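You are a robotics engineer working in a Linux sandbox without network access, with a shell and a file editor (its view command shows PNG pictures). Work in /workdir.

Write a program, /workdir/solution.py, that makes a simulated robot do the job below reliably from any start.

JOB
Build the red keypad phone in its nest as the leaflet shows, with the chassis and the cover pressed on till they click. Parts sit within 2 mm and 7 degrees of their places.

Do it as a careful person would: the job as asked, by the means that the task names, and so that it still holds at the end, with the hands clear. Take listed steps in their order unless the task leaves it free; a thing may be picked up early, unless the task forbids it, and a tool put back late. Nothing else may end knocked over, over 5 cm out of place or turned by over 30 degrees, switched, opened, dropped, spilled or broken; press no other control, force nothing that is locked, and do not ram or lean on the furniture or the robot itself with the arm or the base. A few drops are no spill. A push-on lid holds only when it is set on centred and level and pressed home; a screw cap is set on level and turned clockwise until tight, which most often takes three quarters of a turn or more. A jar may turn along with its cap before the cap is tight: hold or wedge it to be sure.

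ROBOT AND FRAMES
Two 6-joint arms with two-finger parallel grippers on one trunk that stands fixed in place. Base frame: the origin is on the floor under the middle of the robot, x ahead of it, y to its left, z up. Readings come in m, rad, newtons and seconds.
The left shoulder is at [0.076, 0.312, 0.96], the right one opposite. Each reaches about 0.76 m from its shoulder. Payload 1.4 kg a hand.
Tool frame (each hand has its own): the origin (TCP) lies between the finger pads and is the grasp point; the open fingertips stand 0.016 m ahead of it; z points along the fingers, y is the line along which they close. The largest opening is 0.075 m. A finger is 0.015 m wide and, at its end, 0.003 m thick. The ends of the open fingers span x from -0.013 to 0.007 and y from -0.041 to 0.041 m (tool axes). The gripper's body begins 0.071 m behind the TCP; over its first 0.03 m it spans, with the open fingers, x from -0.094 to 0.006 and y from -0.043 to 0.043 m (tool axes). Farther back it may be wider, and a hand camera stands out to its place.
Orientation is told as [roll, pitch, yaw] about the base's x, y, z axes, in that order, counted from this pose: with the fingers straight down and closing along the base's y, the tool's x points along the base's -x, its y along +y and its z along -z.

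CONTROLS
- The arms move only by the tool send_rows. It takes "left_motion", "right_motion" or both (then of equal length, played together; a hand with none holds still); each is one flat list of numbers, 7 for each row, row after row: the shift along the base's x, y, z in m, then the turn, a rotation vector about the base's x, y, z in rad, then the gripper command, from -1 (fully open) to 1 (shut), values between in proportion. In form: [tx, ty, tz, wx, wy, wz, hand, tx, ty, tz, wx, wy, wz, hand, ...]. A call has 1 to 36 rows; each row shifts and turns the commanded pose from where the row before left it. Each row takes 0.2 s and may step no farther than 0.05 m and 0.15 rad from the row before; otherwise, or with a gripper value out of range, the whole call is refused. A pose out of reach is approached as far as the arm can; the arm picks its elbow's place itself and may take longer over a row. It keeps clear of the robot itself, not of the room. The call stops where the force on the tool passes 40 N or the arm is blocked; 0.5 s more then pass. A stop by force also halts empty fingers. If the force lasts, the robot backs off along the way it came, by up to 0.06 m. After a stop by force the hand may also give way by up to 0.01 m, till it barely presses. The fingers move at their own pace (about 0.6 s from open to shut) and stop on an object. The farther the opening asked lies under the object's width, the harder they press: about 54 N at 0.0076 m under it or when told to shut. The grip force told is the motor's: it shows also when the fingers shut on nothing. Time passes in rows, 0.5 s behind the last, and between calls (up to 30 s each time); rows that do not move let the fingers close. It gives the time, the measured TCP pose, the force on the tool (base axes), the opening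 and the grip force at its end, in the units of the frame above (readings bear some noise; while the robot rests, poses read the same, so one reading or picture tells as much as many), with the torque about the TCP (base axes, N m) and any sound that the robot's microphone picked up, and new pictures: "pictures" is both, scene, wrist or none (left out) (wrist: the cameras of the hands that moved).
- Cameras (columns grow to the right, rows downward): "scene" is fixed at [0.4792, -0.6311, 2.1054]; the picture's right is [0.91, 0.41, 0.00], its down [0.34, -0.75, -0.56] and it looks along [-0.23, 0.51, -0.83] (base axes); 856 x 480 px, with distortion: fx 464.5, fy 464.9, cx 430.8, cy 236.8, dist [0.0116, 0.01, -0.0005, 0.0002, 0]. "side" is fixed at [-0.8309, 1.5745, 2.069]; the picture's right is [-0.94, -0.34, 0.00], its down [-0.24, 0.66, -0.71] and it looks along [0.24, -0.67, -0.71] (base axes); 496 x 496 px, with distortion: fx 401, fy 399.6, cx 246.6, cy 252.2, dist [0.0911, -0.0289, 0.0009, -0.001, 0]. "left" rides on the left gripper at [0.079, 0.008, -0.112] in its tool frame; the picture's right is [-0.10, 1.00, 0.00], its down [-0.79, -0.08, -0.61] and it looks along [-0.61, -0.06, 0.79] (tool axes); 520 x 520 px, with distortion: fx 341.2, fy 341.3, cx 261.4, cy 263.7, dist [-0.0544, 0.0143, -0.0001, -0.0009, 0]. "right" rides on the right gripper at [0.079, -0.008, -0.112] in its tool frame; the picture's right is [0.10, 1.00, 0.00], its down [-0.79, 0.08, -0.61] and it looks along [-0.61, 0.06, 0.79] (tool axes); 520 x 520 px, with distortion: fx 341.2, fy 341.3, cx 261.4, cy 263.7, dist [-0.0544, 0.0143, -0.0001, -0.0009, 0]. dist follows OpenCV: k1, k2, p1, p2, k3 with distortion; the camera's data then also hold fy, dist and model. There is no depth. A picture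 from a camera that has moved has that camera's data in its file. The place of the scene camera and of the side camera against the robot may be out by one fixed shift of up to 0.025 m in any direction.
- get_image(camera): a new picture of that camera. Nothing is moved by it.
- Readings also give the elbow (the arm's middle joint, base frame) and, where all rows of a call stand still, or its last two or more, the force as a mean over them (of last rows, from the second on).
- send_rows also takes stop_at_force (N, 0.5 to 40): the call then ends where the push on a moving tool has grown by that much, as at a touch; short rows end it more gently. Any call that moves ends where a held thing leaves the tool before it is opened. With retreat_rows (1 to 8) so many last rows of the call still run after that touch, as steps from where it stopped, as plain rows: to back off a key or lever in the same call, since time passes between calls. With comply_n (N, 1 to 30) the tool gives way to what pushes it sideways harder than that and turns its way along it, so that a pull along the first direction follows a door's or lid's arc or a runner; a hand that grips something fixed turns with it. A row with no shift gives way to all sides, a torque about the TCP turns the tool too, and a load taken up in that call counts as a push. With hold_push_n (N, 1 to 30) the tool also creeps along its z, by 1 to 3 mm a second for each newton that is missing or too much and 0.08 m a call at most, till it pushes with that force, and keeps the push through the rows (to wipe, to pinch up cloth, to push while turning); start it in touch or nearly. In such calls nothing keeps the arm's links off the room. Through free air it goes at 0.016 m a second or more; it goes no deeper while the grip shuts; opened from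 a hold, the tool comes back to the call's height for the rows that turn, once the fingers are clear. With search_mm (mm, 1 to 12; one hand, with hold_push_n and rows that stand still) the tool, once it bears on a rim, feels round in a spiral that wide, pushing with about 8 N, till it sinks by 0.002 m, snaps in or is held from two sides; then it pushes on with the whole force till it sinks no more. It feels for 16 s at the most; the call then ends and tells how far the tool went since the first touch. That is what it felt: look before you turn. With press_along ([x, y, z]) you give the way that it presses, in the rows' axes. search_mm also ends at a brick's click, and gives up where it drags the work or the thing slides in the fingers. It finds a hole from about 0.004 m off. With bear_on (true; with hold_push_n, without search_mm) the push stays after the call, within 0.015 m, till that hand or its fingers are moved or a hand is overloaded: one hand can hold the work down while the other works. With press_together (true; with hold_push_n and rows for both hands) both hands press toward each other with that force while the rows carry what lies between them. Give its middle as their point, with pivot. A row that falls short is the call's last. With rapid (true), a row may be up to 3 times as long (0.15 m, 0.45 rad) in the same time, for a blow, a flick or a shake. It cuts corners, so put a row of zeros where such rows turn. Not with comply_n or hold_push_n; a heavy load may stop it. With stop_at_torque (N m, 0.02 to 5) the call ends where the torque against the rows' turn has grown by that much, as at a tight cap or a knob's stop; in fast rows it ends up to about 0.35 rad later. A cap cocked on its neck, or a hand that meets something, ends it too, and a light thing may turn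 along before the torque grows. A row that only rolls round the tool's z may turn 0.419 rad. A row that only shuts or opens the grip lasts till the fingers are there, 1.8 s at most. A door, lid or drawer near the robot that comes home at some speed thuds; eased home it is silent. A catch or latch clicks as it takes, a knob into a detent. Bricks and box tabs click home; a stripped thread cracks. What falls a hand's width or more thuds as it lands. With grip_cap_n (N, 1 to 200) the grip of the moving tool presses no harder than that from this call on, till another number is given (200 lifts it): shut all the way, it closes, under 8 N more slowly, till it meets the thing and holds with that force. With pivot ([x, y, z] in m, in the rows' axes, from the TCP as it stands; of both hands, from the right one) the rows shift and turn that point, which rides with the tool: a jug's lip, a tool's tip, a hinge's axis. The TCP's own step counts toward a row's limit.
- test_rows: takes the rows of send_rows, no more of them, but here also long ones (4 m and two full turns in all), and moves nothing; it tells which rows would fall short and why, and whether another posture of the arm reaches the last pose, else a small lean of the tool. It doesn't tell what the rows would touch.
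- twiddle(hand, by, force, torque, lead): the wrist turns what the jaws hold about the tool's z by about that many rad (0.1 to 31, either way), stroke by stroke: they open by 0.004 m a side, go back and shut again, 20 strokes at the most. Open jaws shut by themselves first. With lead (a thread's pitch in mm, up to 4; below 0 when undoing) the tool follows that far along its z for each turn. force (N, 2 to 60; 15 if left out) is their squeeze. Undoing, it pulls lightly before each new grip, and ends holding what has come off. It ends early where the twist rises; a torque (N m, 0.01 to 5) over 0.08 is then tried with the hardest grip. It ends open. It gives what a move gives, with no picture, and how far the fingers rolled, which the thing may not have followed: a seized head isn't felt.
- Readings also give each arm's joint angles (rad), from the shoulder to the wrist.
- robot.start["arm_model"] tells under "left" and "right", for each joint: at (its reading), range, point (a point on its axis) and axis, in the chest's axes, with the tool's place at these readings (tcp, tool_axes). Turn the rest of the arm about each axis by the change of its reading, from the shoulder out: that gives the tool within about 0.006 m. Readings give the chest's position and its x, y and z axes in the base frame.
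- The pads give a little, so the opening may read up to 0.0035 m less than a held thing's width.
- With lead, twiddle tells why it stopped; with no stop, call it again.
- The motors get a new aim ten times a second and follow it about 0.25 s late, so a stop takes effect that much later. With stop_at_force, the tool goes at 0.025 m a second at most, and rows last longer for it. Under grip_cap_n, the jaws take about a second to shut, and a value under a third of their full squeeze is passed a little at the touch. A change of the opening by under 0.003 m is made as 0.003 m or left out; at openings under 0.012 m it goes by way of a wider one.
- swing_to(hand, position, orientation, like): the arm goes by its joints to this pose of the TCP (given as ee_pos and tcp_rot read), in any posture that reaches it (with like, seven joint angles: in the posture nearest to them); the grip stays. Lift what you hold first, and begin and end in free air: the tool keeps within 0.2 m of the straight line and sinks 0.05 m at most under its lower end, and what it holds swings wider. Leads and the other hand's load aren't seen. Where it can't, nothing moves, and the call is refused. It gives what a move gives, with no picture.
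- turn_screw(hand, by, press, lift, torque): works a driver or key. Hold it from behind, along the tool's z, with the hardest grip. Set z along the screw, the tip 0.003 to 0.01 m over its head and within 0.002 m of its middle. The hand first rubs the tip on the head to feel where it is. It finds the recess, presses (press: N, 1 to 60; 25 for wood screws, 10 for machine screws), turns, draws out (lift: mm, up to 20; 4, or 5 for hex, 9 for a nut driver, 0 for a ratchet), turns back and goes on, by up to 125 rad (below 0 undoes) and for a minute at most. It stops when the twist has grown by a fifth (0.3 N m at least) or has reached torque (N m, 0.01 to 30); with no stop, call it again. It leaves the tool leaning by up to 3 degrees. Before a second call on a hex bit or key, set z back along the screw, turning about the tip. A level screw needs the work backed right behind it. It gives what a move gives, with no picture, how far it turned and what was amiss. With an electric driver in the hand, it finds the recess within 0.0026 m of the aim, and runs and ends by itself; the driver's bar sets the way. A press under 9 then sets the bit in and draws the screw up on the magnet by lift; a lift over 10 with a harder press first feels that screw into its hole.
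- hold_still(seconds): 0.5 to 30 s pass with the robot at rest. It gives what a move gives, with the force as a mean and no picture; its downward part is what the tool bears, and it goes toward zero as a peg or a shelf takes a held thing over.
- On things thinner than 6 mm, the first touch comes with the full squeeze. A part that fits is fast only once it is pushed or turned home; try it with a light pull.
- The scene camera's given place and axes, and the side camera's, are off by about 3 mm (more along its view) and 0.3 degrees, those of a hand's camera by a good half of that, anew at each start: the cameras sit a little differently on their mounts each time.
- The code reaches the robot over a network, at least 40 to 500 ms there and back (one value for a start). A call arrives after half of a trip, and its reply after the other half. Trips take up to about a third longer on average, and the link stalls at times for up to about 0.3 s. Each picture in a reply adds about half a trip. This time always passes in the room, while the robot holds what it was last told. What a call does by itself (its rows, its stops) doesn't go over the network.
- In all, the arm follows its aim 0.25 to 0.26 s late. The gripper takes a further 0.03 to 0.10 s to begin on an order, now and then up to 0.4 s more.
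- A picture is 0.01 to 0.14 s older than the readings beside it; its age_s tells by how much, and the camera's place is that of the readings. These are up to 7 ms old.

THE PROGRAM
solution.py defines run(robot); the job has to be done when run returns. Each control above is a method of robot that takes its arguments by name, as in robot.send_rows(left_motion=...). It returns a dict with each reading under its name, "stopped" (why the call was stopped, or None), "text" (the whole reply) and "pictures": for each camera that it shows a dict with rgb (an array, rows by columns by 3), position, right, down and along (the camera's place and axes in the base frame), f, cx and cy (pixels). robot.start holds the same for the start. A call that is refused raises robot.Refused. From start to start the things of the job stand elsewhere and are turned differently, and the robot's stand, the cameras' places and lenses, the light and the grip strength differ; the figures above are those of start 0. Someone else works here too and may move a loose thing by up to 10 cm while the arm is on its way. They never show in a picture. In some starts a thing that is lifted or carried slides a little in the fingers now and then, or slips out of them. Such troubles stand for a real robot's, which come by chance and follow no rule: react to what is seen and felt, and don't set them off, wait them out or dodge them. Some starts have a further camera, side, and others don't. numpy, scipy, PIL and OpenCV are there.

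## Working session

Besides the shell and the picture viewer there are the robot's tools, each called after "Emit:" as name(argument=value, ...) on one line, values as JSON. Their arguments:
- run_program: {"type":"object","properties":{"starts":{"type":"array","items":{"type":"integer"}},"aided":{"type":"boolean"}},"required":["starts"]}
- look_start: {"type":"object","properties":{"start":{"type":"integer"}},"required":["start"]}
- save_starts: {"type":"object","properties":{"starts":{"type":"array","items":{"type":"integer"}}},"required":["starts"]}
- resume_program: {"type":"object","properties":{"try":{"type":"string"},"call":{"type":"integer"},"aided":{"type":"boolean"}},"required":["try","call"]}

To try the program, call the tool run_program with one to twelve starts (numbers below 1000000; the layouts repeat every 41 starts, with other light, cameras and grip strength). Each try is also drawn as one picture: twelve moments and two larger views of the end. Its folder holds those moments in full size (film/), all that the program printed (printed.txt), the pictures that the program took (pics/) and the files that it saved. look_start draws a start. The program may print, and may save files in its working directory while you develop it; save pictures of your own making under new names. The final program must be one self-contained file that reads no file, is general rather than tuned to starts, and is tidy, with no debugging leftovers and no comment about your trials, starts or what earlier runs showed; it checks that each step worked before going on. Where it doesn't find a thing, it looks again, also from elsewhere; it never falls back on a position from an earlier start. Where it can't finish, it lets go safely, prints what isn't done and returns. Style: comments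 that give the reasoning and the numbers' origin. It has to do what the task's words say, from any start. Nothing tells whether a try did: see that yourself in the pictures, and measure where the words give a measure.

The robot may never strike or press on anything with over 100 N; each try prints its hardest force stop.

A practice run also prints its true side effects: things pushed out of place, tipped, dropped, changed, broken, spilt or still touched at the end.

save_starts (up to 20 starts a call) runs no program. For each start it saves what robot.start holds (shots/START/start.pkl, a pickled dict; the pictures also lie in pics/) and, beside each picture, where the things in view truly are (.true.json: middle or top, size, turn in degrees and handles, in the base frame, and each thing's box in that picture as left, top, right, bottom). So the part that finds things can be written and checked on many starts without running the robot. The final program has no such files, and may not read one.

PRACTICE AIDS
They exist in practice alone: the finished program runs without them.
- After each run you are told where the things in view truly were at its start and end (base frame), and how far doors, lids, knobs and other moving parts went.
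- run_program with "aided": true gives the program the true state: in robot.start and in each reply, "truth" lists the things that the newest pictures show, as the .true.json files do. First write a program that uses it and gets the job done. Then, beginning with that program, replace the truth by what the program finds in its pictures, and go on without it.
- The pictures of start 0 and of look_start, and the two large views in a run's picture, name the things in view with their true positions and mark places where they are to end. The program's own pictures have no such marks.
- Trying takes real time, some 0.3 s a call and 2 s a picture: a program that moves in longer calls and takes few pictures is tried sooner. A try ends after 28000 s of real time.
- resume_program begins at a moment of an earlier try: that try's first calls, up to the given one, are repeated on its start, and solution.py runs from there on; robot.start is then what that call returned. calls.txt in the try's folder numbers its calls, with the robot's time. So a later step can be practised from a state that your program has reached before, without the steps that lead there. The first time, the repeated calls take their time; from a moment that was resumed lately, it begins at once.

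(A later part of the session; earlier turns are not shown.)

```bash
cd /workdir && awk '/=== step 2 /,0' runs/050_start160/log.txt | grep -v -E 'make out|  at |weak look' | sed -E 's/slid \[[^]]*\]//' | cut -c1-170 | head -70
```

```text
[125|35|265] === step 2 earpiece
[128|35|277] grip left 180 -5 staged
[129|36|283] pick  [-3.7 -4.8 30.3] (1 95) 0.95
[131|37|286] pick  [1.8 0.6 6.6] (1 99) 0.96
[146|38|305] pick  [ 0.4  1.3 -0.9] (0.99 98) 0.95
[147|39|308] held  [-1.2 -0.1  1.7 -0.2  0.0 -0.3] slant 0 (0.8 33) opening -0.70 16.30 T[563 208 14 y-90 t1]
[148|40|310] pick  [0.7 0.1 3.2] (1 99) 0.95
[166|41|331] pick  [0.4 0.3 0.5] (1 99) 0.96
[167|42|335] held  [-0.3  0.2 -2.5  0.1  0.2  0.8] slant 0 (0.027 3) opening -18.00 24.10 T[571 207 10 y-90 t2]
[168|43|337] pick  [0.2 0.6 3.5] (0.25 30) 0.48
[168|43|337] TROUBLE the earpiece is not where it was T[572 207 3 y-89 t42]
[187|59|395] grip right 0 0 staged
[188|60|402] pick  [ 6.1 -1.4 34.8] (0.42 32) 0.05
[188|60|402] TROUBLE the earpiece is not where it was T[572 207 3 y-89 t42]
[280|72|468] swing left [213.0   6.1 757.9] [209.2  25.0 757.8] [0.0 0.0 0.0] [218.5  28.3] -47.69 T[572 207 3 y-89 t42]
[320|85|554] swung [215.9  25.3 740.0] -2.73 T[572 207 3 y-89 t42]
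[402|85|566] swing left [211.0   4.5 757.9] [207.2  23.5 757.8] [0.0 0.0 0.0] [216.5  26.8] -47.73 T[572 207 3 y-89 t42]
[439|98|650] swung [232.6  24.2 740.0] -0.39 T[572 207 3 y-89 t42]
[442|98|660] grip right 90 0 staged
[443|99|665] pick  [ 4.4 -6.6 20.3] (0.37 21) 0.13
[443|99|665] TROUBLE the earpiece is not where it was T[572 207 3 y-89 t42]
[523|111|715] swing left [232.7  46.5 757.7] [237.2  27.7 757.8] [0.0 0.0 0.0] [228.3  24.0] -45.57 T[572 207 3 y-89 t42]
[548|118|769] swung [163.8  88.9 740.0] -66.47 
[749|118|778] TROUBLE no hand reaches the earpiece 
[950|118|831] TROUBLE no hand reaches the earpiece 
[1151|118|888] TROUBLE no hand reaches the earpiece 
```

```bash
cd /workdir && for d in runs/0[3-5]*_start*; do if [ -f $d/log.txt ] && grep -q '=== step 12' $d/log.txt; then echo "$d"; awk '/=== step 12 /{f=1} /=== step 13 /{f=0} f' $d/log.txt | grep -E 'grip |held |TROUBLE|rest |ramp' | sed -E 's/slid \[[^]]*\]//' | cut -c1-150 | head -7; fi; done 2>/dev/null | head -170
```

```text
runs/030_start45
[338|148|651] grip right 180 5 direct
[372|154|689] held  [ 0.9 -0.3  0.5 -0.2  1.5 -0.1] slant 0.07 (0.94 90) opening -0.45 12.60 T[446 -281 10 y-87 t0]
[531|163|854] rest  [-2.9  1.0  1.7  3.7  7.5 -0.6] lift 3.44 [9.2 8.7 8.1 9.6 9.4] 0.78 T[385 15 22 y-91 t7]
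[542|166|884] rest  [-2.2 -0.1  1.5  2.4  8.0 -2.1] lift 2.95 [7.6 7.2 7.6 7.8 7.3] 0.78 T[384 15 22 y-92 t6]
[556|169|914] rest  [-2.3  0.0  1.5  3.1  8.2 -1.8] lift 3.12 [6.6 5.2 8.3 8.4 7.1] 0.78 T[385 16 22 y-92 t6]
[570|172|948] rest  [-2.3  0.0  1.5  3.2  8.1 -1.9] lift 3.14 [4.7 6.5 7.8 8.1 5.8] 0.77 T[385 15 22 y-92 t6]
[584|175|981] rest  [-2.2  0.0  1.6  2.7  7.2 -1.4] lift 3.00 [6.7 4.9 7.3 7.4 6.4] 0.78 T[385 15 22 y-92 t6]
runs/036_start45
[338|148|651] grip right 180 5 direct
[349|152|669] held  [-0.3 -0.3  1.5  2.9  0.9 -0.0] slant 1.19 (0.96 91) opening -0.45 12.20 T[447 -281 10 y-88 t2]
[533|163|857] rest  [ 1.1 -0.3  0.7  1.0 -1.1 -0.3] lift 0.93 [8.3 8.4 8.1 7.7 6.5] 0.80 T[385 12 22 y-91 t0]
runs/038_start48
[538|184|1151] grip right 90 20 direct
[543|188|1172] held  [-0.2  1.6  3.1  2.1  0.7  0.1] slant 0.45 (0.94 59) opening -0.90 9.20 T[587 -310 10 y-99 t3]
[549|191|1182] held  [-0.1  0.5 -1.1  1.1  0.4 -0.2] slant 0.27 (0.99 82) opening -0.90 9.20 T[587 -310 10 y-99 t2]
[642|206|1308] rest  [ 0.9  0.5 -0.4 -0.2 -0.2  0.3] lift -0.45 [10.3 10.0  9.9  9.9 10.0] 0.99 T[434 12 22 y-89 t0]
runs/038_start54
[548|181|1346] grip right 180 0 direct
[559|185|1377] held  [-1.1  0.1 -2.3 -0.2  0.9  0.3] slant 0.17 (0.95 88) opening -2.95 0.10 T[549 -290 10 y-87 t0]
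[565|188|1388] held  [ -0.1   4.6  -1.7 -23.2   0.3  -0.2] slant 10.02 (0.61 68) opening -2.95 0.10 T[554 -289 3 y-87 t29]
[566|189|1391] TROUBLE the test card is not where it was T[554 -289 3 y-87 t29]
[568|191|1398] TROUBLE no hand reaches the test card T[554 -289 3 y-87 t29]
[569|191|1404] TROUBLE no hand reaches the test card T[554 -289 3 y-87 t29]
[570|191|1409] TROUBLE no hand reaches the test card T[554 -289 3 y-87 t29]
runs/040_start102
[679|168|1410] grip right 180 0 direct
[700|172|1460] held  [-0.7 -0.2  1.0 -4.5  0.9  0.1] slant 1.93 (0.98 94) opening -0.45 14.00 T[484 -374 10 y-90 t5]
[750|181|1552] rest  [-0.5  0.0  0.4  0.4  7.0 -0.6] lift 1.32 [9.7 7.3 8.9 8.8 9.1] 0.77 T[384 -86 22 y-91 t6]
[769|183|1590] ramp [-1  0] right [-0.0 -0.5  0.7] T[384 -86 22 y-91 t6]
[786|185|1621] rest  [ 1.5 -0.3 -0.0 -1.2  0.5  0.4] lift 0.19 [9.5 9.1 8.5 7.6 8.2] 0.83 T[384 -88 22 y-90 t0]
runs/040_start107
[673|165|1454] grip right 180 5 direct
[686|169|1492] held  [-1.1 -0.4  1.5  3.9  0.8  0.3] slant 1.66 (0.95 91) opening -0.25 8.50 T[534 -324 10 y-90 t4]
[741|178|1593] rest  [-1.7 -0.4  1.0 -2.8  4.2  2.0] lift 2.08 [7.1 7.3 6.7 7.8 8.0] 0.80 T[434 -35 22 y-89 t6]
[769|180|1652] ramp [-1  0] left [0.6 0.7 0.6] T[434 -35 22 y-89 t6]
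[782|182|1684] rest  [ 1.2 -0.6  0.5 -3.2  1.7 -0.0] lift 1.32 [7.1 7.3 4.5 6.9 8.1] 0.82 T[434 -38 22 y-91 t0]
[792|184|1718] ramp [ 0 -1] right [ 0.5 -0.0  0.1] T[434 -38 22 y-91 t0]
[803|186|1746] rest  [ 1.7 -0.7  0.3 -2.9  1.9  1.1] lift 1.08 [8.3 7.7 8.5 8.5 7.9] 0.86 T[434 -38 22 y-91 t0]
runs/040_start112
[766|190|1283] grip right 180 15 direct
[778|194|1302] held  [ 1.2 -0.3  1.1  2.5  1.6 -0.1] slant 1.13 (1 88) opening -0.65 14.10 T[558 -204 10 y-89 t2]
[786|198|1327] rest  [ 1.7 -0.1  0.3  0.3  2.2  0.3] lift 0.52 [7.0 6.7 8.4 7.1 6.7] 0.84 T[434 62 22 y-90 t0]
[807|200|1363] ramp [1 0] right [-0.9 -0.1  0.6] T[434 62 22 y-90 t0]
[819|202|1378] rest  [ 1.0 -0.1 -0.3  1.4 -0.9 -0.5] lift 0.05 [8.2 7.3 5.4 8.9 7.1] 0.86 T[434 62 22 y-90 t0]
runs/040_start117
[753|180|1422] grip right 180 0 direct
[754|181|1437] TROUBLE the right mat is not where it was T[439 -268 10 y-99 t0]
[758|181|1449] grip right 180 5 direct
[769|185|1475] held  [-0.1 -0.3  1.5 -1.1  0.9  0.1] slant 0.55 (0.96 90) opening -0.65 14.70 T[438 -268 10 y-99 t3]
[799|190|1530] rest  [ 1.2 -0.2  0.1 -1.8  1.0  0.8] lift 0.50 [9.7 8.3 4.8 9.2 8.6] 0.81 T[383 12 22 y-90 t0]
runs/040_start121
[849|191|1750] grip right 90 25 direct
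[860|195|1772] held  [-0.8  1.6 -0.3 -6.8 -0.1  0.0] slant 1.84 (0.21 16) opening -3.20 1.70 T[625 -270 11 y-97 t40]
[871|198|1790] held  [ 1.4 -0.1  0.2  1.4  0.5  0.1] slant 0.41 (0.79 60) opening -1.00 13.90 T[625 -271 10 y-97 t4]
[879|202|1822] rest  [ 0.6 -0.9  0.1  0.6  0.0 -0.8] lift 0.16 [10.0  9.9  9.6  9.8  9.8] 0.93 T[484 63 22 y-91 t0]
runs/040_start83
[626|166|1235] grip right 90 25 direct
[643|170|1263] held  [ 0.3  0.2 -0.6 -6.7  0.0  0.0] slant 1.81 (0.28 25) opening -1.90 7.60 T[571 -169 11 y-79 t25]
[715|182|1381] rest  [ 0.7 -0.6 -0.1  0.8 -0.3 -0.7] lift -0.03 [10.1  8.3  9.9  9.8  9.0] 0.95 T[433 113 22 y-90 t0]
runs/040_start84
[452|128|931] grip right 180 0 direct
[468|132|967] held  [-0.4 -0.3  0.5  0.7  0.6  0.3] slant 0.21 (0.96 94) opening -0.55 12.10 T[473 -257 10 y-97 t0]
[494|138|1014] rest  [ 0.9 -0.2  0.4 -1.1  0.2 -0.6] lift 0.58 [9.9 7.0 4.3 7.5 7.6] 0.81 T[384 12 22 y-91 t0]
runs/040_start89
[942|215|1854] grip right 90 15 direct
[955|219|1888] held  [ 0.0 -0.5 -2.4 -7.3  0.1 -0.1] slant 1.90 (0.55 46) opening -0.90 7.80 T[589 -309 15 y-98 t5]
[968|222|1909] held  [-0.0 -0.3  0.6  1.9  0.2 -0.2] slant 0.53 (0.79 51) opening -1.20 11.70 T[590 -308 10 y-98 t8]
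[1003|225|1965]    reply: stopped in row 1 (right hand): the held thing left the tool; the commanded pose is now the measured one
[1003|225|1965] TROUBLE the test card is not where it was T[435 12 27 y-88 t8]
[1007|227|1982] grip left 0 5 direct
[1017|231|2017] held  [-1.2 -0.2  1.0 -0.1 -0.6  0.4] slant 0.18 (1 78) opening 2.75 13.50 T[434 12 22 y-89 t0]
runs/040_start90
[746|187|1356] grip right 180 0 direct
[756|191|1386] held  [-0.6 -0.4  1.5 -3.8  1.2 -0.1] slant 1.81 (0.98 94) opening -0.55 13.80 T[469 -407 11 y-94 t4]
[782|197|1439] rest  [ 1.4 -0.5  0.0  0.9  0.4 -0.4] lift 0.19 [10.0  8.0  8.8  8.6  8.8] 0.82 T[384 -88 22 y-90 t0]
runs/048_start129
[869|182|1435] grip right 180 0 direct
[886|186|1466] held  [ 0.4 -0.4  2.5 -5.4  1.0  0.2] slant 2.43 (0.96 91) opening -0.65 12.80 T[457 -345 10 y-83 t6]
[898|189|1481] held  [-1.3 -0.3  1.4  5.7  1.3  0.6] slant 2.62 (0.96 89) opening -0.65 14.20 T[457 -346 10 y-80 t3]
[968|200|1573] rest  [ 0.2 -0.1 -0.2  0.1  1.4 -0.2] lift -0.06 [7.5 6.8 7.4 6.4 5.8] 0.81 T[385 -88 22 y-90 t0]
runs/048_start132
[707|148|1225] grip right 180 0 direct
[723|152|1261] held  [-0.4 -0.3  0.0  5.8  0.9  0.1] slant 2.59 (0.95 93) opening -0.65 13.00 T[511 -314 11 y-90 t5]
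[733|155|1276] held  [ 0.3 -0.3  3.7 11.1  0.3  0.5] slant 4.87 (0.96 91) opening -1.15 13.40 T[512 -314 9 y-91 t12]
[750|159|1302] held  [-0.4 -0.3  0.5 -1.7  0.6  0.0] slant 0.74 (0.96 94) opening -0.65 14.70 T[510 -314 10 y-91 t2]
[782|165|1359] rest  [-0.1 -0.7  0.6 -3.6 -1.7  0.3] lift 1.47 [8.2 8.0 7.1 7.5 8.3] 0.87 T[433 -38 22 y-90 t0]
[791|167|1387] ramp [ 0 -1] right [-0.4  0.8  0.1] T[433 -38 22 y-90 t0]
[806|169|1415] rest  [-0.5 -0.2  0.0  0.5 -1.9 -0.1] lift 0.28 [9.4 8.5 8.0 8.8 8.2] 0.87 T[434 -38 22 y-90 t0]
runs/048_start133
[853|180|1508] grip right 90 25 direct
[872|186|1539] held  [-0.1  1.1  1.0  1.1 -0.6  0.5] slant 0.28 (1 50) opening -0.90 14.80 T[598 -236 10 y-91 t4]
[898|191|1586] rest  [-0.3  3.9  0.3  4.1 -0.5 -0.9] lift 1.17 [9.2 8.7 6.5 9.1 5.2] 0.82 T[488 62 22 y-90 t4]
[923|193|1638] ramp [-1  0] left [ 0.3 -0.6  0.4] T[488 62 22 y-90 t4]
[937|195|1664] rest  [-0.0  3.6  0.4  4.2 -0.6 -1.3] lift 1.32 [8.5 8.5 6.3 8.3 3.8] 0.80 T[487 62 22 y-91 t4]
[952|197|1702] ramp [1 0] right [-0.4  0.9  0.4] T[487 62 22 y-91 t4]
[963|199|1721] rest  [-0.3  3.4  0.4  4.3 -0.3 -0.4] lift 1.22 [9.2 8.0 7.0 9.0 5.3] 0.81 T[487 62 22 y-91 t4]
runs/048_start134
[1077|184|1561] grip right 180 0 direct
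[1088|188|1585] held  [-1.0 -0.2  0.5  3.9  1.0  0.1] slant 1.71 (0.9 89) opening -0.35 10.40 T[482 -285 10 y-89 t4]
[1106|194|1622] rest  [-1.4 -0.6  0.9 -2.8  2.6  0.8] lift 1.74 [8.3 8.2 8.3 8.2 8.4] 0.76 T[384 14 22 y-89 t6]
[1123|196|1658] ramp [-1  0] left [-0.9 -0.8  0.6] T[384 14 22 y-89 t6]
[1136|198|1683] rest  [-0.3 -0.4 -0.1  0.2 -2.5 -0.8] lift 0.23 [9.3 8.2 7.9 8.8 8.9] 0.80 T[384 12 22 y-90 t0]
runs/048_start137
[568|122|914] grip right 180 0 direct
[578|126|939] held  [-0.3 -0.1  1.5 -3.1  0.9  0.1] slant 1.48 (0.95 91) opening -0.75 14.00 T[526 -257 10 y-83 t5]
[589|131|968] rest  [-0.7  0.2 -0.1 -0.1 -2.6  0.3] lift 0.19 [9.2 8.5 7.9 8.0 7.8] 0.83 T[384 12 22 y-90 t0]
runs/048_start138
[485|124|979] grip right 180 0 direct
[504|128|1015] held  [ 0.2 -0.3  0.7 -3.0  0.9 -0.1] slant 1.25 (0.96 93) opening -0.65 13.60 T[502 -264 10 y-91 t3]
[550|136|1093] rest  [-0.2 -0.9  0.3 -0.0  2.6  0.1] lift 0.60 [7.9 6.7 6.4 6.6 7.7] 0.81 T[384 12 22 y-90 t0]
runs/048_start141
[620|136|973] grip right 180 0 direct
[630|140|999] held  [-0.7 -0.2  1.9 -1.0  1.3  0.0] slant 0.41 (0.95 93) opening -0.35 12.20 T[501 -286 10 y-88 t2]
[643|145|1030] rest  [-0.3  0.0 -0.1  0.1 -1.3 -0.0] lift 0.04 [8.5 8.4 8.1 8.3 7.3] 0.78 T[384 12 22 y-90 t0]
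runs/048_start142
[768|155|1298] grip right 180 0 direct
[785|159|1337] held  [-1.0 -0.2 -1.2  1.8  0.4  0.1] slant 0.83 (0.97 96) opening -0.45 11.40 T[527 -319 10 y-97 t1]
[864|170|1449] rest  [-0.6 -0.3  0.0  0.2 -2.5 -0.3] lift 0.34 [9.0 8.2 8.4 7.0 8.1] 0.87 T[434 -38 22 y-90 t0]
runs/048_start144
[681|162|1261] grip right 90 15 direct
[697|166|1286] held  [ 0.1  2.0  1.0  2.1  0.1 -0.3] slant 0.57 (1 61) opening -0.80 10.20 T[578 -196 10 y-81 t1]
[748|172|1359] rest  [ 0.0 -0.2 -0.1 -0.4 -1.0 -0.1] lift 0.06 [9.4 8.8 8.5 8.9 8.2] 0.94 T[434 62 22 y-89 t0]
runs/050_start147
[850|147|1239] grip right 180 5 direct
[862|151|1267] held  [ 0.0 -0.2  1.6 -1.1  1.4  0.2] slant 0.46 (0.99 95) opening -0.55 13.90 T[482 -229 10 y-96 t2]
[906|158|1326] rest  [-0.6 -0.2 -0.2 -0.1 -0.8 -0.3] lift -0.11 [9.3 8.9 6.6 8.2 8.6] 0.94 T[384 62 22 y-90 t0]
runs/050_start149
[799|182|1631] grip right 180 15 direct
[814|186|1656] held  [ 1.1 -0.5  0.5 -4.5  1.4 -0.1] slant 1.85 (1 88) opening -0.55 13.60 T[488 -219 11 y-104 t4]
[843|194|1715] rest  [-0.1 -0.1 -0.1 -0.1 -0.1 -0.5] lift -0.12 [9.2 7.6 7.9 8.7 7.3] 0.94 T[434 62 22 y-91 t0]
runs/050_start150
[932|211|1758] grip right 180 15 direct
[945|215|1780] held  [ 1.7 -0.3 -0.9 -0.6  1.5 -0.2] slant 0.32 (1 95) opening -0.55 13.10 T[523 -190 10 y-87 t0]
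[1018|224|1888] rest  [-0.3  0.3 -0.2  0.7 -0.5 -0.9] lift -0.09 [9.2 8.2 6.8 7.9 6.4] 0.91 T[384 113 22 y-90 t0]
runs/050_start151
[874|186|1777] grip right 90 15 direct
[888|190|1809] held  [ 0.2 -0.2 -0.8  0.7 -0.5 -0.3] slant 0.15 (1 73) opening -1.00 13.40 T[584 -295 10 y-101 t1]
[889|190|1810]    reply: stopped in row 3 (right hand): the held thing left the tool; the commanded pose is now the measured one
[889|190|1810] TROUBLE the test card is not where it was T[584 -295 10 y-101 t0]
[893|192|1815] grip right 180 25 direct
[907|196|1852] held  [-1.2 -0.3 -0.1 -0.0  0.2 -0.1] slant 0.10 (0.99 84) opening -0.75 14.30 T[584 -295 10 y-102 t2]
[929|201|1901] rest  [-0.3 -0.1 -0.1  0.0 -1.4 -1.3] lift 0.01 [9.3 8.5 7.2 8.2 7.5] 0.93 T[434 13 22 y-91 t0]
runs/050_start152
[590|137|1070] grip right 180 0 direct
[604|141|1101] held  [-0.0 -0.3  1.7 -8.6  0.8  0.1] slant 3.82 (0.96 91) opening -1.05 13.10 T[475 -317 9 y-91 t9]
[615|144|1118] held  [-0.1 -0.3  2.7 -9.4  0.9 -0.2] slant 4.05 (0.96 92) opening -1.05 13.70 T[474 -317 10 y-91 t10]
[624|147|1133] held  [ 0.4 -0.3 -0.1  1.4  0.5 -0.1] slant 0.60 (0.96 93) opening -0.75 14.20 T[475 -317 11 y-91 t2]
[697|158|1229] rest  [-0.7  0.0 -0.3  0.5 -0.5  0.1] lift -0.19 [9.0 8.8 8.2 8.8 7.7] 0.95 T[385 -38 22 y-90 t0]
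runs/050_start154
[653|157|1236] grip right 180 25 direct
[667|161|1255] held  [ 0.6 -0.4  3.0 -6.1  1.7  0.1] slant 2.60 (0.99 83) opening -1.05 11.60 T[523 -199 10 y-92 t6]
[677|164|1268] held  [ 2.1 -0.3  1.2 -5.2  1.3  0.1] slant 2.24 (0.99 83) opening -1.05 13.80 T[524 -199 11 y-92 t5]
[678|164|1274]    reply: stopped in row 19 (right hand): the held thing left the tool; the commanded pose is now the measured one
[678|164|1274] TROUBLE the test card is not where it was T[431 98 19 y-90 t21]
[683|166|1288] grip left 0 0 direct
[788|171|1425] TROUBLE the fingers get no hold on the test card T[429 94 19 y-89 t0]
runs/050_start155
[584|133|1016] grip right 180 0 direct
[598|138|1044] held  [-0.9 -0.1  1.2  0.2  1.1  0.1] slant 0.05 (0.99 97) opening -0.35 12.80 T[489 -302 10 y-89 t1]
[627|147|1094] rest  [-0.6  0.0 -0.2 -0.2 -0.8 -0.2] lift -0.16 [9.1 6.2 7.5 8.2 7.8] 0.93 T[384 -38 22 y-90 t0]
runs/050_start156
[669|161|1566] grip right 90 15 direct
[686|165|1597] held  [  0.2  -0.2   1.2   0.5 -16.2   0.1] slant 4.34 (0.92 63) opening -1.80 13.00 T[584 -273 9 y-90 t17]
[695|167|1613]    reply: stopped in row 3 (right hand): the held thing left the tool; the commanded pose is now the measured one
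[696|168|1614] held  [ 1.1 -0.2  0.2 -0.2  1.5  1.0] slant 0.36 (0.18 9) opening -2.80 5.40 T[584 -268 9 y-92 t83]
[697|169|1616] TROUBLE the test card is not where it was T[584 -265 3 y-90 t40]
[701|171|1622] grip right 90 20 direct
[806|176|1770] TROUBLE the fingers get no hold on the test card T[585 -268 3 y-90 t39]
runs/050_start157
```

```bash
cd /workdir && awk '/=== step 3 /,0' runs/050_start159/log.txt | grep -E '===|rest |down |TROUBLE|ramp|suspect|pressed|held ' | sed -E 's/slid \[[^]]*\]//' | cut -c1-170 | head -60; cat tools/looks.py tools/zoom.py tools/lib.py
```

```text
[313|46|431] === step 3 keypad
[327|50|460] held  [ 0.6  0.1  0.3  0.4  0.1 -0.2] slant 0 (0.96 158) opening -0.80 13.80 T[524 245 10 y-92 t0]
[343|53|481] down  [ 0.5  0.2  1.0  0.0  0.1 -0.3]  (1 165) T[485 35 10 y-90 t0]
[348|55|497] rest  [ 0.5  0.2 -0.1  0.4 -0.0 -0.1] lift -0.03 [10.1  9.6  9.6  9.6  9.6] 0.78 T[485 35 9 y-90 t0]
[348|55|497] === step 4 display
[364|59|526] held  [-0.7  0.1  0.1  0.5  0.2  0.1] slant 0 (0.99 117) opening -0.80 13.40 T[527 329 10 y-92 t1]
[377|62|546] down  [0.3 0.6 0.8 0.1 0.5 0.1]  (0.97 114) T[485 83 10 y-90 t1]
[382|64|562] rest  [ 0.1  0.1 -0.0  0.6 -0.6 -0.2] lift 0.18 [9.1 8.3 7.9 7.8 7.9] 0.63 T[485 83 9 y-90 t0]
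[382|64|562] === step 5 main board
[384|66|575] rest  [-0.5  0.0  0.1 -0.7  0.5 -0.2] lift 0.19 [7.1 5.5 3.3 4.0 4.9] 0.83 T[485 6 9 y-90 t0]
[384|66|575] rest  [-0.9  0.4  1.0  7.2  1.5  1.7] lift 2.16 [7.1 3.9 4.0 8.7 4.6] 0.73 T[484 113 9 y-90 t0]
[384|66|575] rest  [ 0.5  0.2 -0.0  0.3  0.0 -0.2] lift -0.02 [10.2  9.5  9.7  9.5  9.6] 0.87 T[485 35 9 y-90 t0]
[384|66|575] rest  [ 0.1  0.1 -0.0  0.5 -0.1 -0.2] lift 0.06 [8.2 6.8 7.5 6.5 6.6] 0.78 T[485 83 9 y-90 t0]
[384|66|575] suspect earpiece
[386|68|597] rest  [-0.1 -0.2 -0.0 -0.1 -2.5 -0.0] lift 0.15 [7.4 6.1 5.6 5.8 4.9] 0.62 T[484 113 9 y-90 t0]
[390|70|612] TROUBLE the left mat is not where it was T[448 290 10 y-92 t0]
[406|74|642] held  [-1.9 -0.0  0.1  0.2 -0.3 -0.3] slant 0.22 (0.97 224) opening -0.60 15.50 T[447 290 10 y-93 t0]
[417|77|658] down  [-0.2 -0.8  0.5  0.2 -0.0  0.0]  (0.99 206) T[483 60 14 y-90 t0]
[422|79|671] rest  [-0.5 -0.8  0.5  2.0  0.1 -0.0] lift 1.20 [8.2 7.7 7.7 8.2 7.6] 0.74 T[483 60 14 y-90 t0]
[422|79|671] === step 6 chassis
[424|81|681] rest  [-0.6 -0.8  0.1  1.4  0.0 -0.1] lift 0.57 [9.7 9.2 9.1 9.2 9.1] 0.73 T[483 60 14 y-90 t0]
[439|85|708] held  [-0.8  0.1  2.2  0.4  0.2  0.0] slant 0 (0.79 340) opening -0.40 25.80 T[501 -283 1 y17 t2]
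[464|90|752] held  [-0.5  0.0  0.3  0.1  0.4 -0.1] slant 0 (0.76 282) opening -0.40 20.80 T[355 115 0 y150 t4]
[502|93|807] down  [ 0.9  0.6  1.5 -0.0  1.4  0.2]  (0.76 284) T[485 59 13 y-90 t1]
[536|96|843] down  [0.2 0.7 1.5 0.1 1.3 0.1]  (0.77 284) T[485 60 13 y-90 t1]
[580|98|897] down  [ 0.9  0.5  1.7 -0.2  1.2 -0.0]  (0.75 269) T[485 60 12 y-90 t1]
[624|100|952] down  [ 1.2  0.8  1.4  0.4  0.2 -0.0]  (0.69 243) T[485 59 12 y-90 t1]
[669|102|1008] down  [ 1.2  0.8  1.6  0.6 -0.3  0.0]  (0.65 230) T[485 60 12 y-90 t1]
[704|104|1054] down  [ 1.4  0.6  2.0  0.0 -0.7 -0.1]  (0.65 231) T[485 59 12 y-91 t2]
[709|106|1072] rest  [ 0.4  0.5  1.0 -0.6  0.6 -0.6] lift 1.44 [7.0 6.7 6.9 6.8 6.7] 0.94 T[485 59 12 y-91 t1]
[763|109|1170] pressed set() T[484 59 12 y-90 t1]
[781|113|1197] held  [ 1.1  0.1 -0.2  0.1  0.1 -0.1] slant 0 (0.76 273) opening -0.40 21.60 T[484 60 13 y-90 t1]
[792|116|1228] rest  [-0.3 -0.8  0.4  1.8 -0.0 -0.2] lift 1.06 [8.9 8.4 8.3 8.6 8.5] 0.74 T[484 60 14 y-90 t3]
[808|120|1259] held  [ 0.8 -0.1  0.6  0.1 -0.1  0.1] slant 0 (0.87 364) opening -0.40 21.50 T[307 116 0 y60 t0]
[820|123|1281] down  [ 0.2  0.7 -0.5  0.1 -0.4  0.1]  (0.73 273) T[485 60 13 y-90 t2]
[825|125|1295] rest  [-0.2  0.6 -0.2  0.0 -0.2  0.1] lift -0.21 [7.0 6.5 5.9 6.2 6.2] 0.95 T[484 60 13 y-90 t0]
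[871|128|1383] pressed set() T[483 61 13 y-89 t0]
[883|132|1409] held  [ 1.2 -0.1  0.6  0.4 -0.4 -0.1] slant 0 (0.73 268) opening -0.40 25.40 T[484 60 13 y-89 t0]
[893|135|1437] rest  [-0.6 -0.9  0.4  2.0 -0.1  0.2] lift 1.10 [8.2 7.6 7.8 8.0 7.3] 0.74 T[483 61 14 y-89 t3]
[905|139|1464] held  [-0.4 -0.0  0.1  0.4 -0.1  0.2] slant 0 (0.75 312) opening -0.60 26.20 T[287 118 0 y-90 t0]
[932|143|1502] down  [ 0.6  0.9  0.1 -0.0  0.8  0.1]  (0.72 270) T[485 59 12 y-90 t2]
[937|145|1516] rest  [ 0.5  0.8  0.5 -0.8  0.7 -0.0] lift 1.19 [7.0 6.3 6.3 6.4 6.4] 0.95 T[485 59 12 y-90 t1]
[984|148|1609] pressed set() T[484 60 12 y-91 t1]
[1007|152|1645] held  [ 0.2  0.1 -1.3  0.1  0.2  0.1] slant 0 (0.76 274) opening -0.60 26.00 T[484 60 13 y-91 t1]
[1022|155|1668] held  [ 1.0  0.1  0.4  0.0 -0.2 -0.1] slant 0 (0.78 282) opening -0.40 20.90 T[485 60 12 y-91 t1]
[1034|158|1703] rest  [-0.6 -0.8  0.4  1.9  0.2 -0.3] lift 1.00 [8.7 8.5 8.4 8.3 8.3] 0.74 T[483 61 14 y-91 t3]
[1046|162|1729] held  [ 0.7 -0.1  0.5 -0.1 -0.1  0.1] slant 0 (0.87 364) opening -0.40 21.20 T[306 118 0 y60 t0]
[1065|165|1761] down  [ 0.1 -0.8 -0.3 -0.4  0.0 -0.1]  (0.73 274) T[483 60 13 y-90 t1]
[1070|167|1776] rest  [-0.3 -0.7 -0.3  0.2 -0.2 -0.2] lift -0.26 [6.4 5.8 5.8 5.7 5.8] 0.95 T[483 60 13 y-90 t0]
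[1116|170|1863] pressed set() T[483 60 13 y-90 t0]
import lib; from lib import *
# usage: looks.py run n1 n2 ... [-c halfsize] [-s scale] [-r] raw
a=sys.argv[1:]; run=glob.glob(f'/workdir/runs/{a[0]}*')[0]; half=130; sc=2; raw='-r' in a; cols=3
if '-c' in a: i=a.index('-c'); half=int(a[i+1]); del a[i:i+2]
if '-s' in a: i=a.index('-s'); sc=int(a[i+1]); del a[i:i+2]
if '-n' in a: i=a.index('-n'); cols=int(a[i+1]); del a[i:i+2]
ims=[]
for n in [x for x in a[1:] if x!='-r']:
    L=pickle.load(open(f'{run}/looks/{int(n):03d}.pkl','rb')); rgb=cv2.imdecode(L['pic']['rgb'],1)
    im=cv2.resize(rgb[...,::-1],None,fx=sc,fy=sc,interpolation=cv2.INTER_CUBIC).copy(); e=L['edges']
    if e and not raw:
        for p,b,w,t in zip(e['u'],e['r'],e['w'],e['t']):
            c=(0,255,0) if abs(b)<1 and w>.25*t else ((255,0,255) if w>.25*t else (255,255,0))
            cv2.circle(im,tuple((((p+.5)*sc-.5)*8).astype(int)),4+sc*2,c,-1,cv2.LINE_AA,3)
    if half<260:
        cx,cy=260,max(half,235); im=im[(cy-half)*sc:(cy+half)*sc,(cx-half)*sc:(cx+half)*sc]
    im=np.ascontiguousarray(im[::-1,::-1]); cv2.putText(im,n,(5,20),0,.7,(0,255,255),2); ims.append(im)
sheet('p.png',ims,min(cols,len(ims)))
import sys; sys.path.insert(0,'/workdir/tools')
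from lib import *
# zoom.py run:look:part ...  raw crops round the part's seat, with the flat model's top rim in a second row
ims=[];ims2=[];half=int(sys.argv[1]); sc=260//(2*half)
for a in sys.argv[2:]:
    run,n,p=a.split(':'); W,arm,v,L=look_at(run,int(n)); step=[s for s in STEPS if s.part.startswith(p)][0]; part=W[step.part]
    seat=W[step.host].frame@flat_pose(*np.array(step.seat)*MM); cam=inverse(arm.camera.frame)
    c=v.pixels(apply(cam@seat,[[0,0,.004]]))[0].astype(int); pad=np.pad(v.rgb[...,::-1],((99,99),(99,99),(0,0)))
    im=cv2.resize(pad[c[1]+99-half:c[1]+99+half,c[0]+99-half:c[0]+99+half],None,fx=sc,fy=sc,interpolation=cv2.INTER_CUBIC); im2=im.copy()
    for u in v.pixels(apply(cam@seat,part.shape.points[part.shape.trust>.5])): cv2.circle(im2,tuple((((u-c+half+.5)*sc-.5)*8).astype(int)),8,(0,255,0),-1,cv2.LINE_AA,3)
    im,im2=(np.ascontiguousarray(i[::-1,::-1]) for i in (im,im2)); cv2.putText(im,run[-3:]+':'+n,(3,14),0,.5,(0,255,255),1); ims.append(im); ims2.append(im2)
k=6; out=[]
for i in range(0,len(ims),k):
    for src in (ims,ims2): out+=src[i:i+k]+[ims[0]*0]*(k-len(src[i:i+k]))
sheet('p.png',out,k)
import pickle,sys,glob,json,time; sys.path.insert(0,'/workdir/tools')
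for f in sorted(glob.glob('/workdir/src/[1-8]*.py')): exec(compile(open(f).read(),f,'exec'))
np.set_printoptions(precision=2,suppress=True,linewidth=200)
def note(*a): pass
def record(*a): pass
def truths(s):
    T={}
    for f in glob.glob(f'/workdir/shots/{s%41}/pics/*.true.json'):
        for t in json.load(open(f))['things']: T[t['name']]=t
    return T
def draw(v,e,sc=2,crop=None):
    im=cv2.resize(v.rgb[...,::-1],None,fx=sc,fy=sc,interpolation=cv2.INTER_CUBIC)
    if e is not None:
        u=v.pixels(e.in_camera()); r=e.misses()
        for a,b,w,t in zip(u,r,e.weight,e.trust):
            c=(0,255,0) if abs(b)<1 and w>.25*t else ((255,0,255) if w>.25*t else (255,255,0))
            cv2.circle(im,tuple((((a+.5)*sc-.5)*8).astype(int)),4+sc*2,c,-1,cv2.LINE_AA,3)
    if crop: im=im[crop[1]*sc:crop[3]*sc,crop[0]*sc:crop[2]*sc]
    return np.ascontiguousarray(im[::-1,::-1])
def sheet(name,ims,n):
    ims=list(ims)
    while len(ims)%n: ims.append(ims[0]*0)
    cv2.imwrite('/workdir/view/'+name,np.vstack([np.hstack(ims[i:i+n]) for i in range(0,len(ims),n)]))
def replies(run):
    out=[]
    with open(glob.glob(f'/workdir/runs/{run}*')[0]+'/replies.pkl','rb') as f:
        while True:
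            try: out.append(pickle.load(f))
            except EOFError: return out
class Fake:
    def __init__(s,st): s.start=st
def fresh(run): return World(Fake(pickle.load(open(glob.glob(f'/workdir/runs/{run}*')[0]+'/start.pkl','rb'))))
_h={}; exec(open('/workdir/dev/hooks.py').read().replace('np.set_printoptions','#'),{**globals()},_h); load_state=_h['load_state']
def look_at(run,n,W=None):
    W=W or fresh(run); L=pickle.load(open(glob.glob(f'/workdir/runs/{run}*')[0]+f'/looks/{n:03d}.pkl','rb')); load_state(W,L['state'])
    arm=W.arms[L['side']]; pic=dict(L['pic']); pic['rgb']=cv2.imdecode(pic['rgb'],1)
    v=View(pic,arm.camera,L['opening']); v.cast=arm.cast; v.read=L['read']
    return W,arm,v,L
def truth(part): return ''
```

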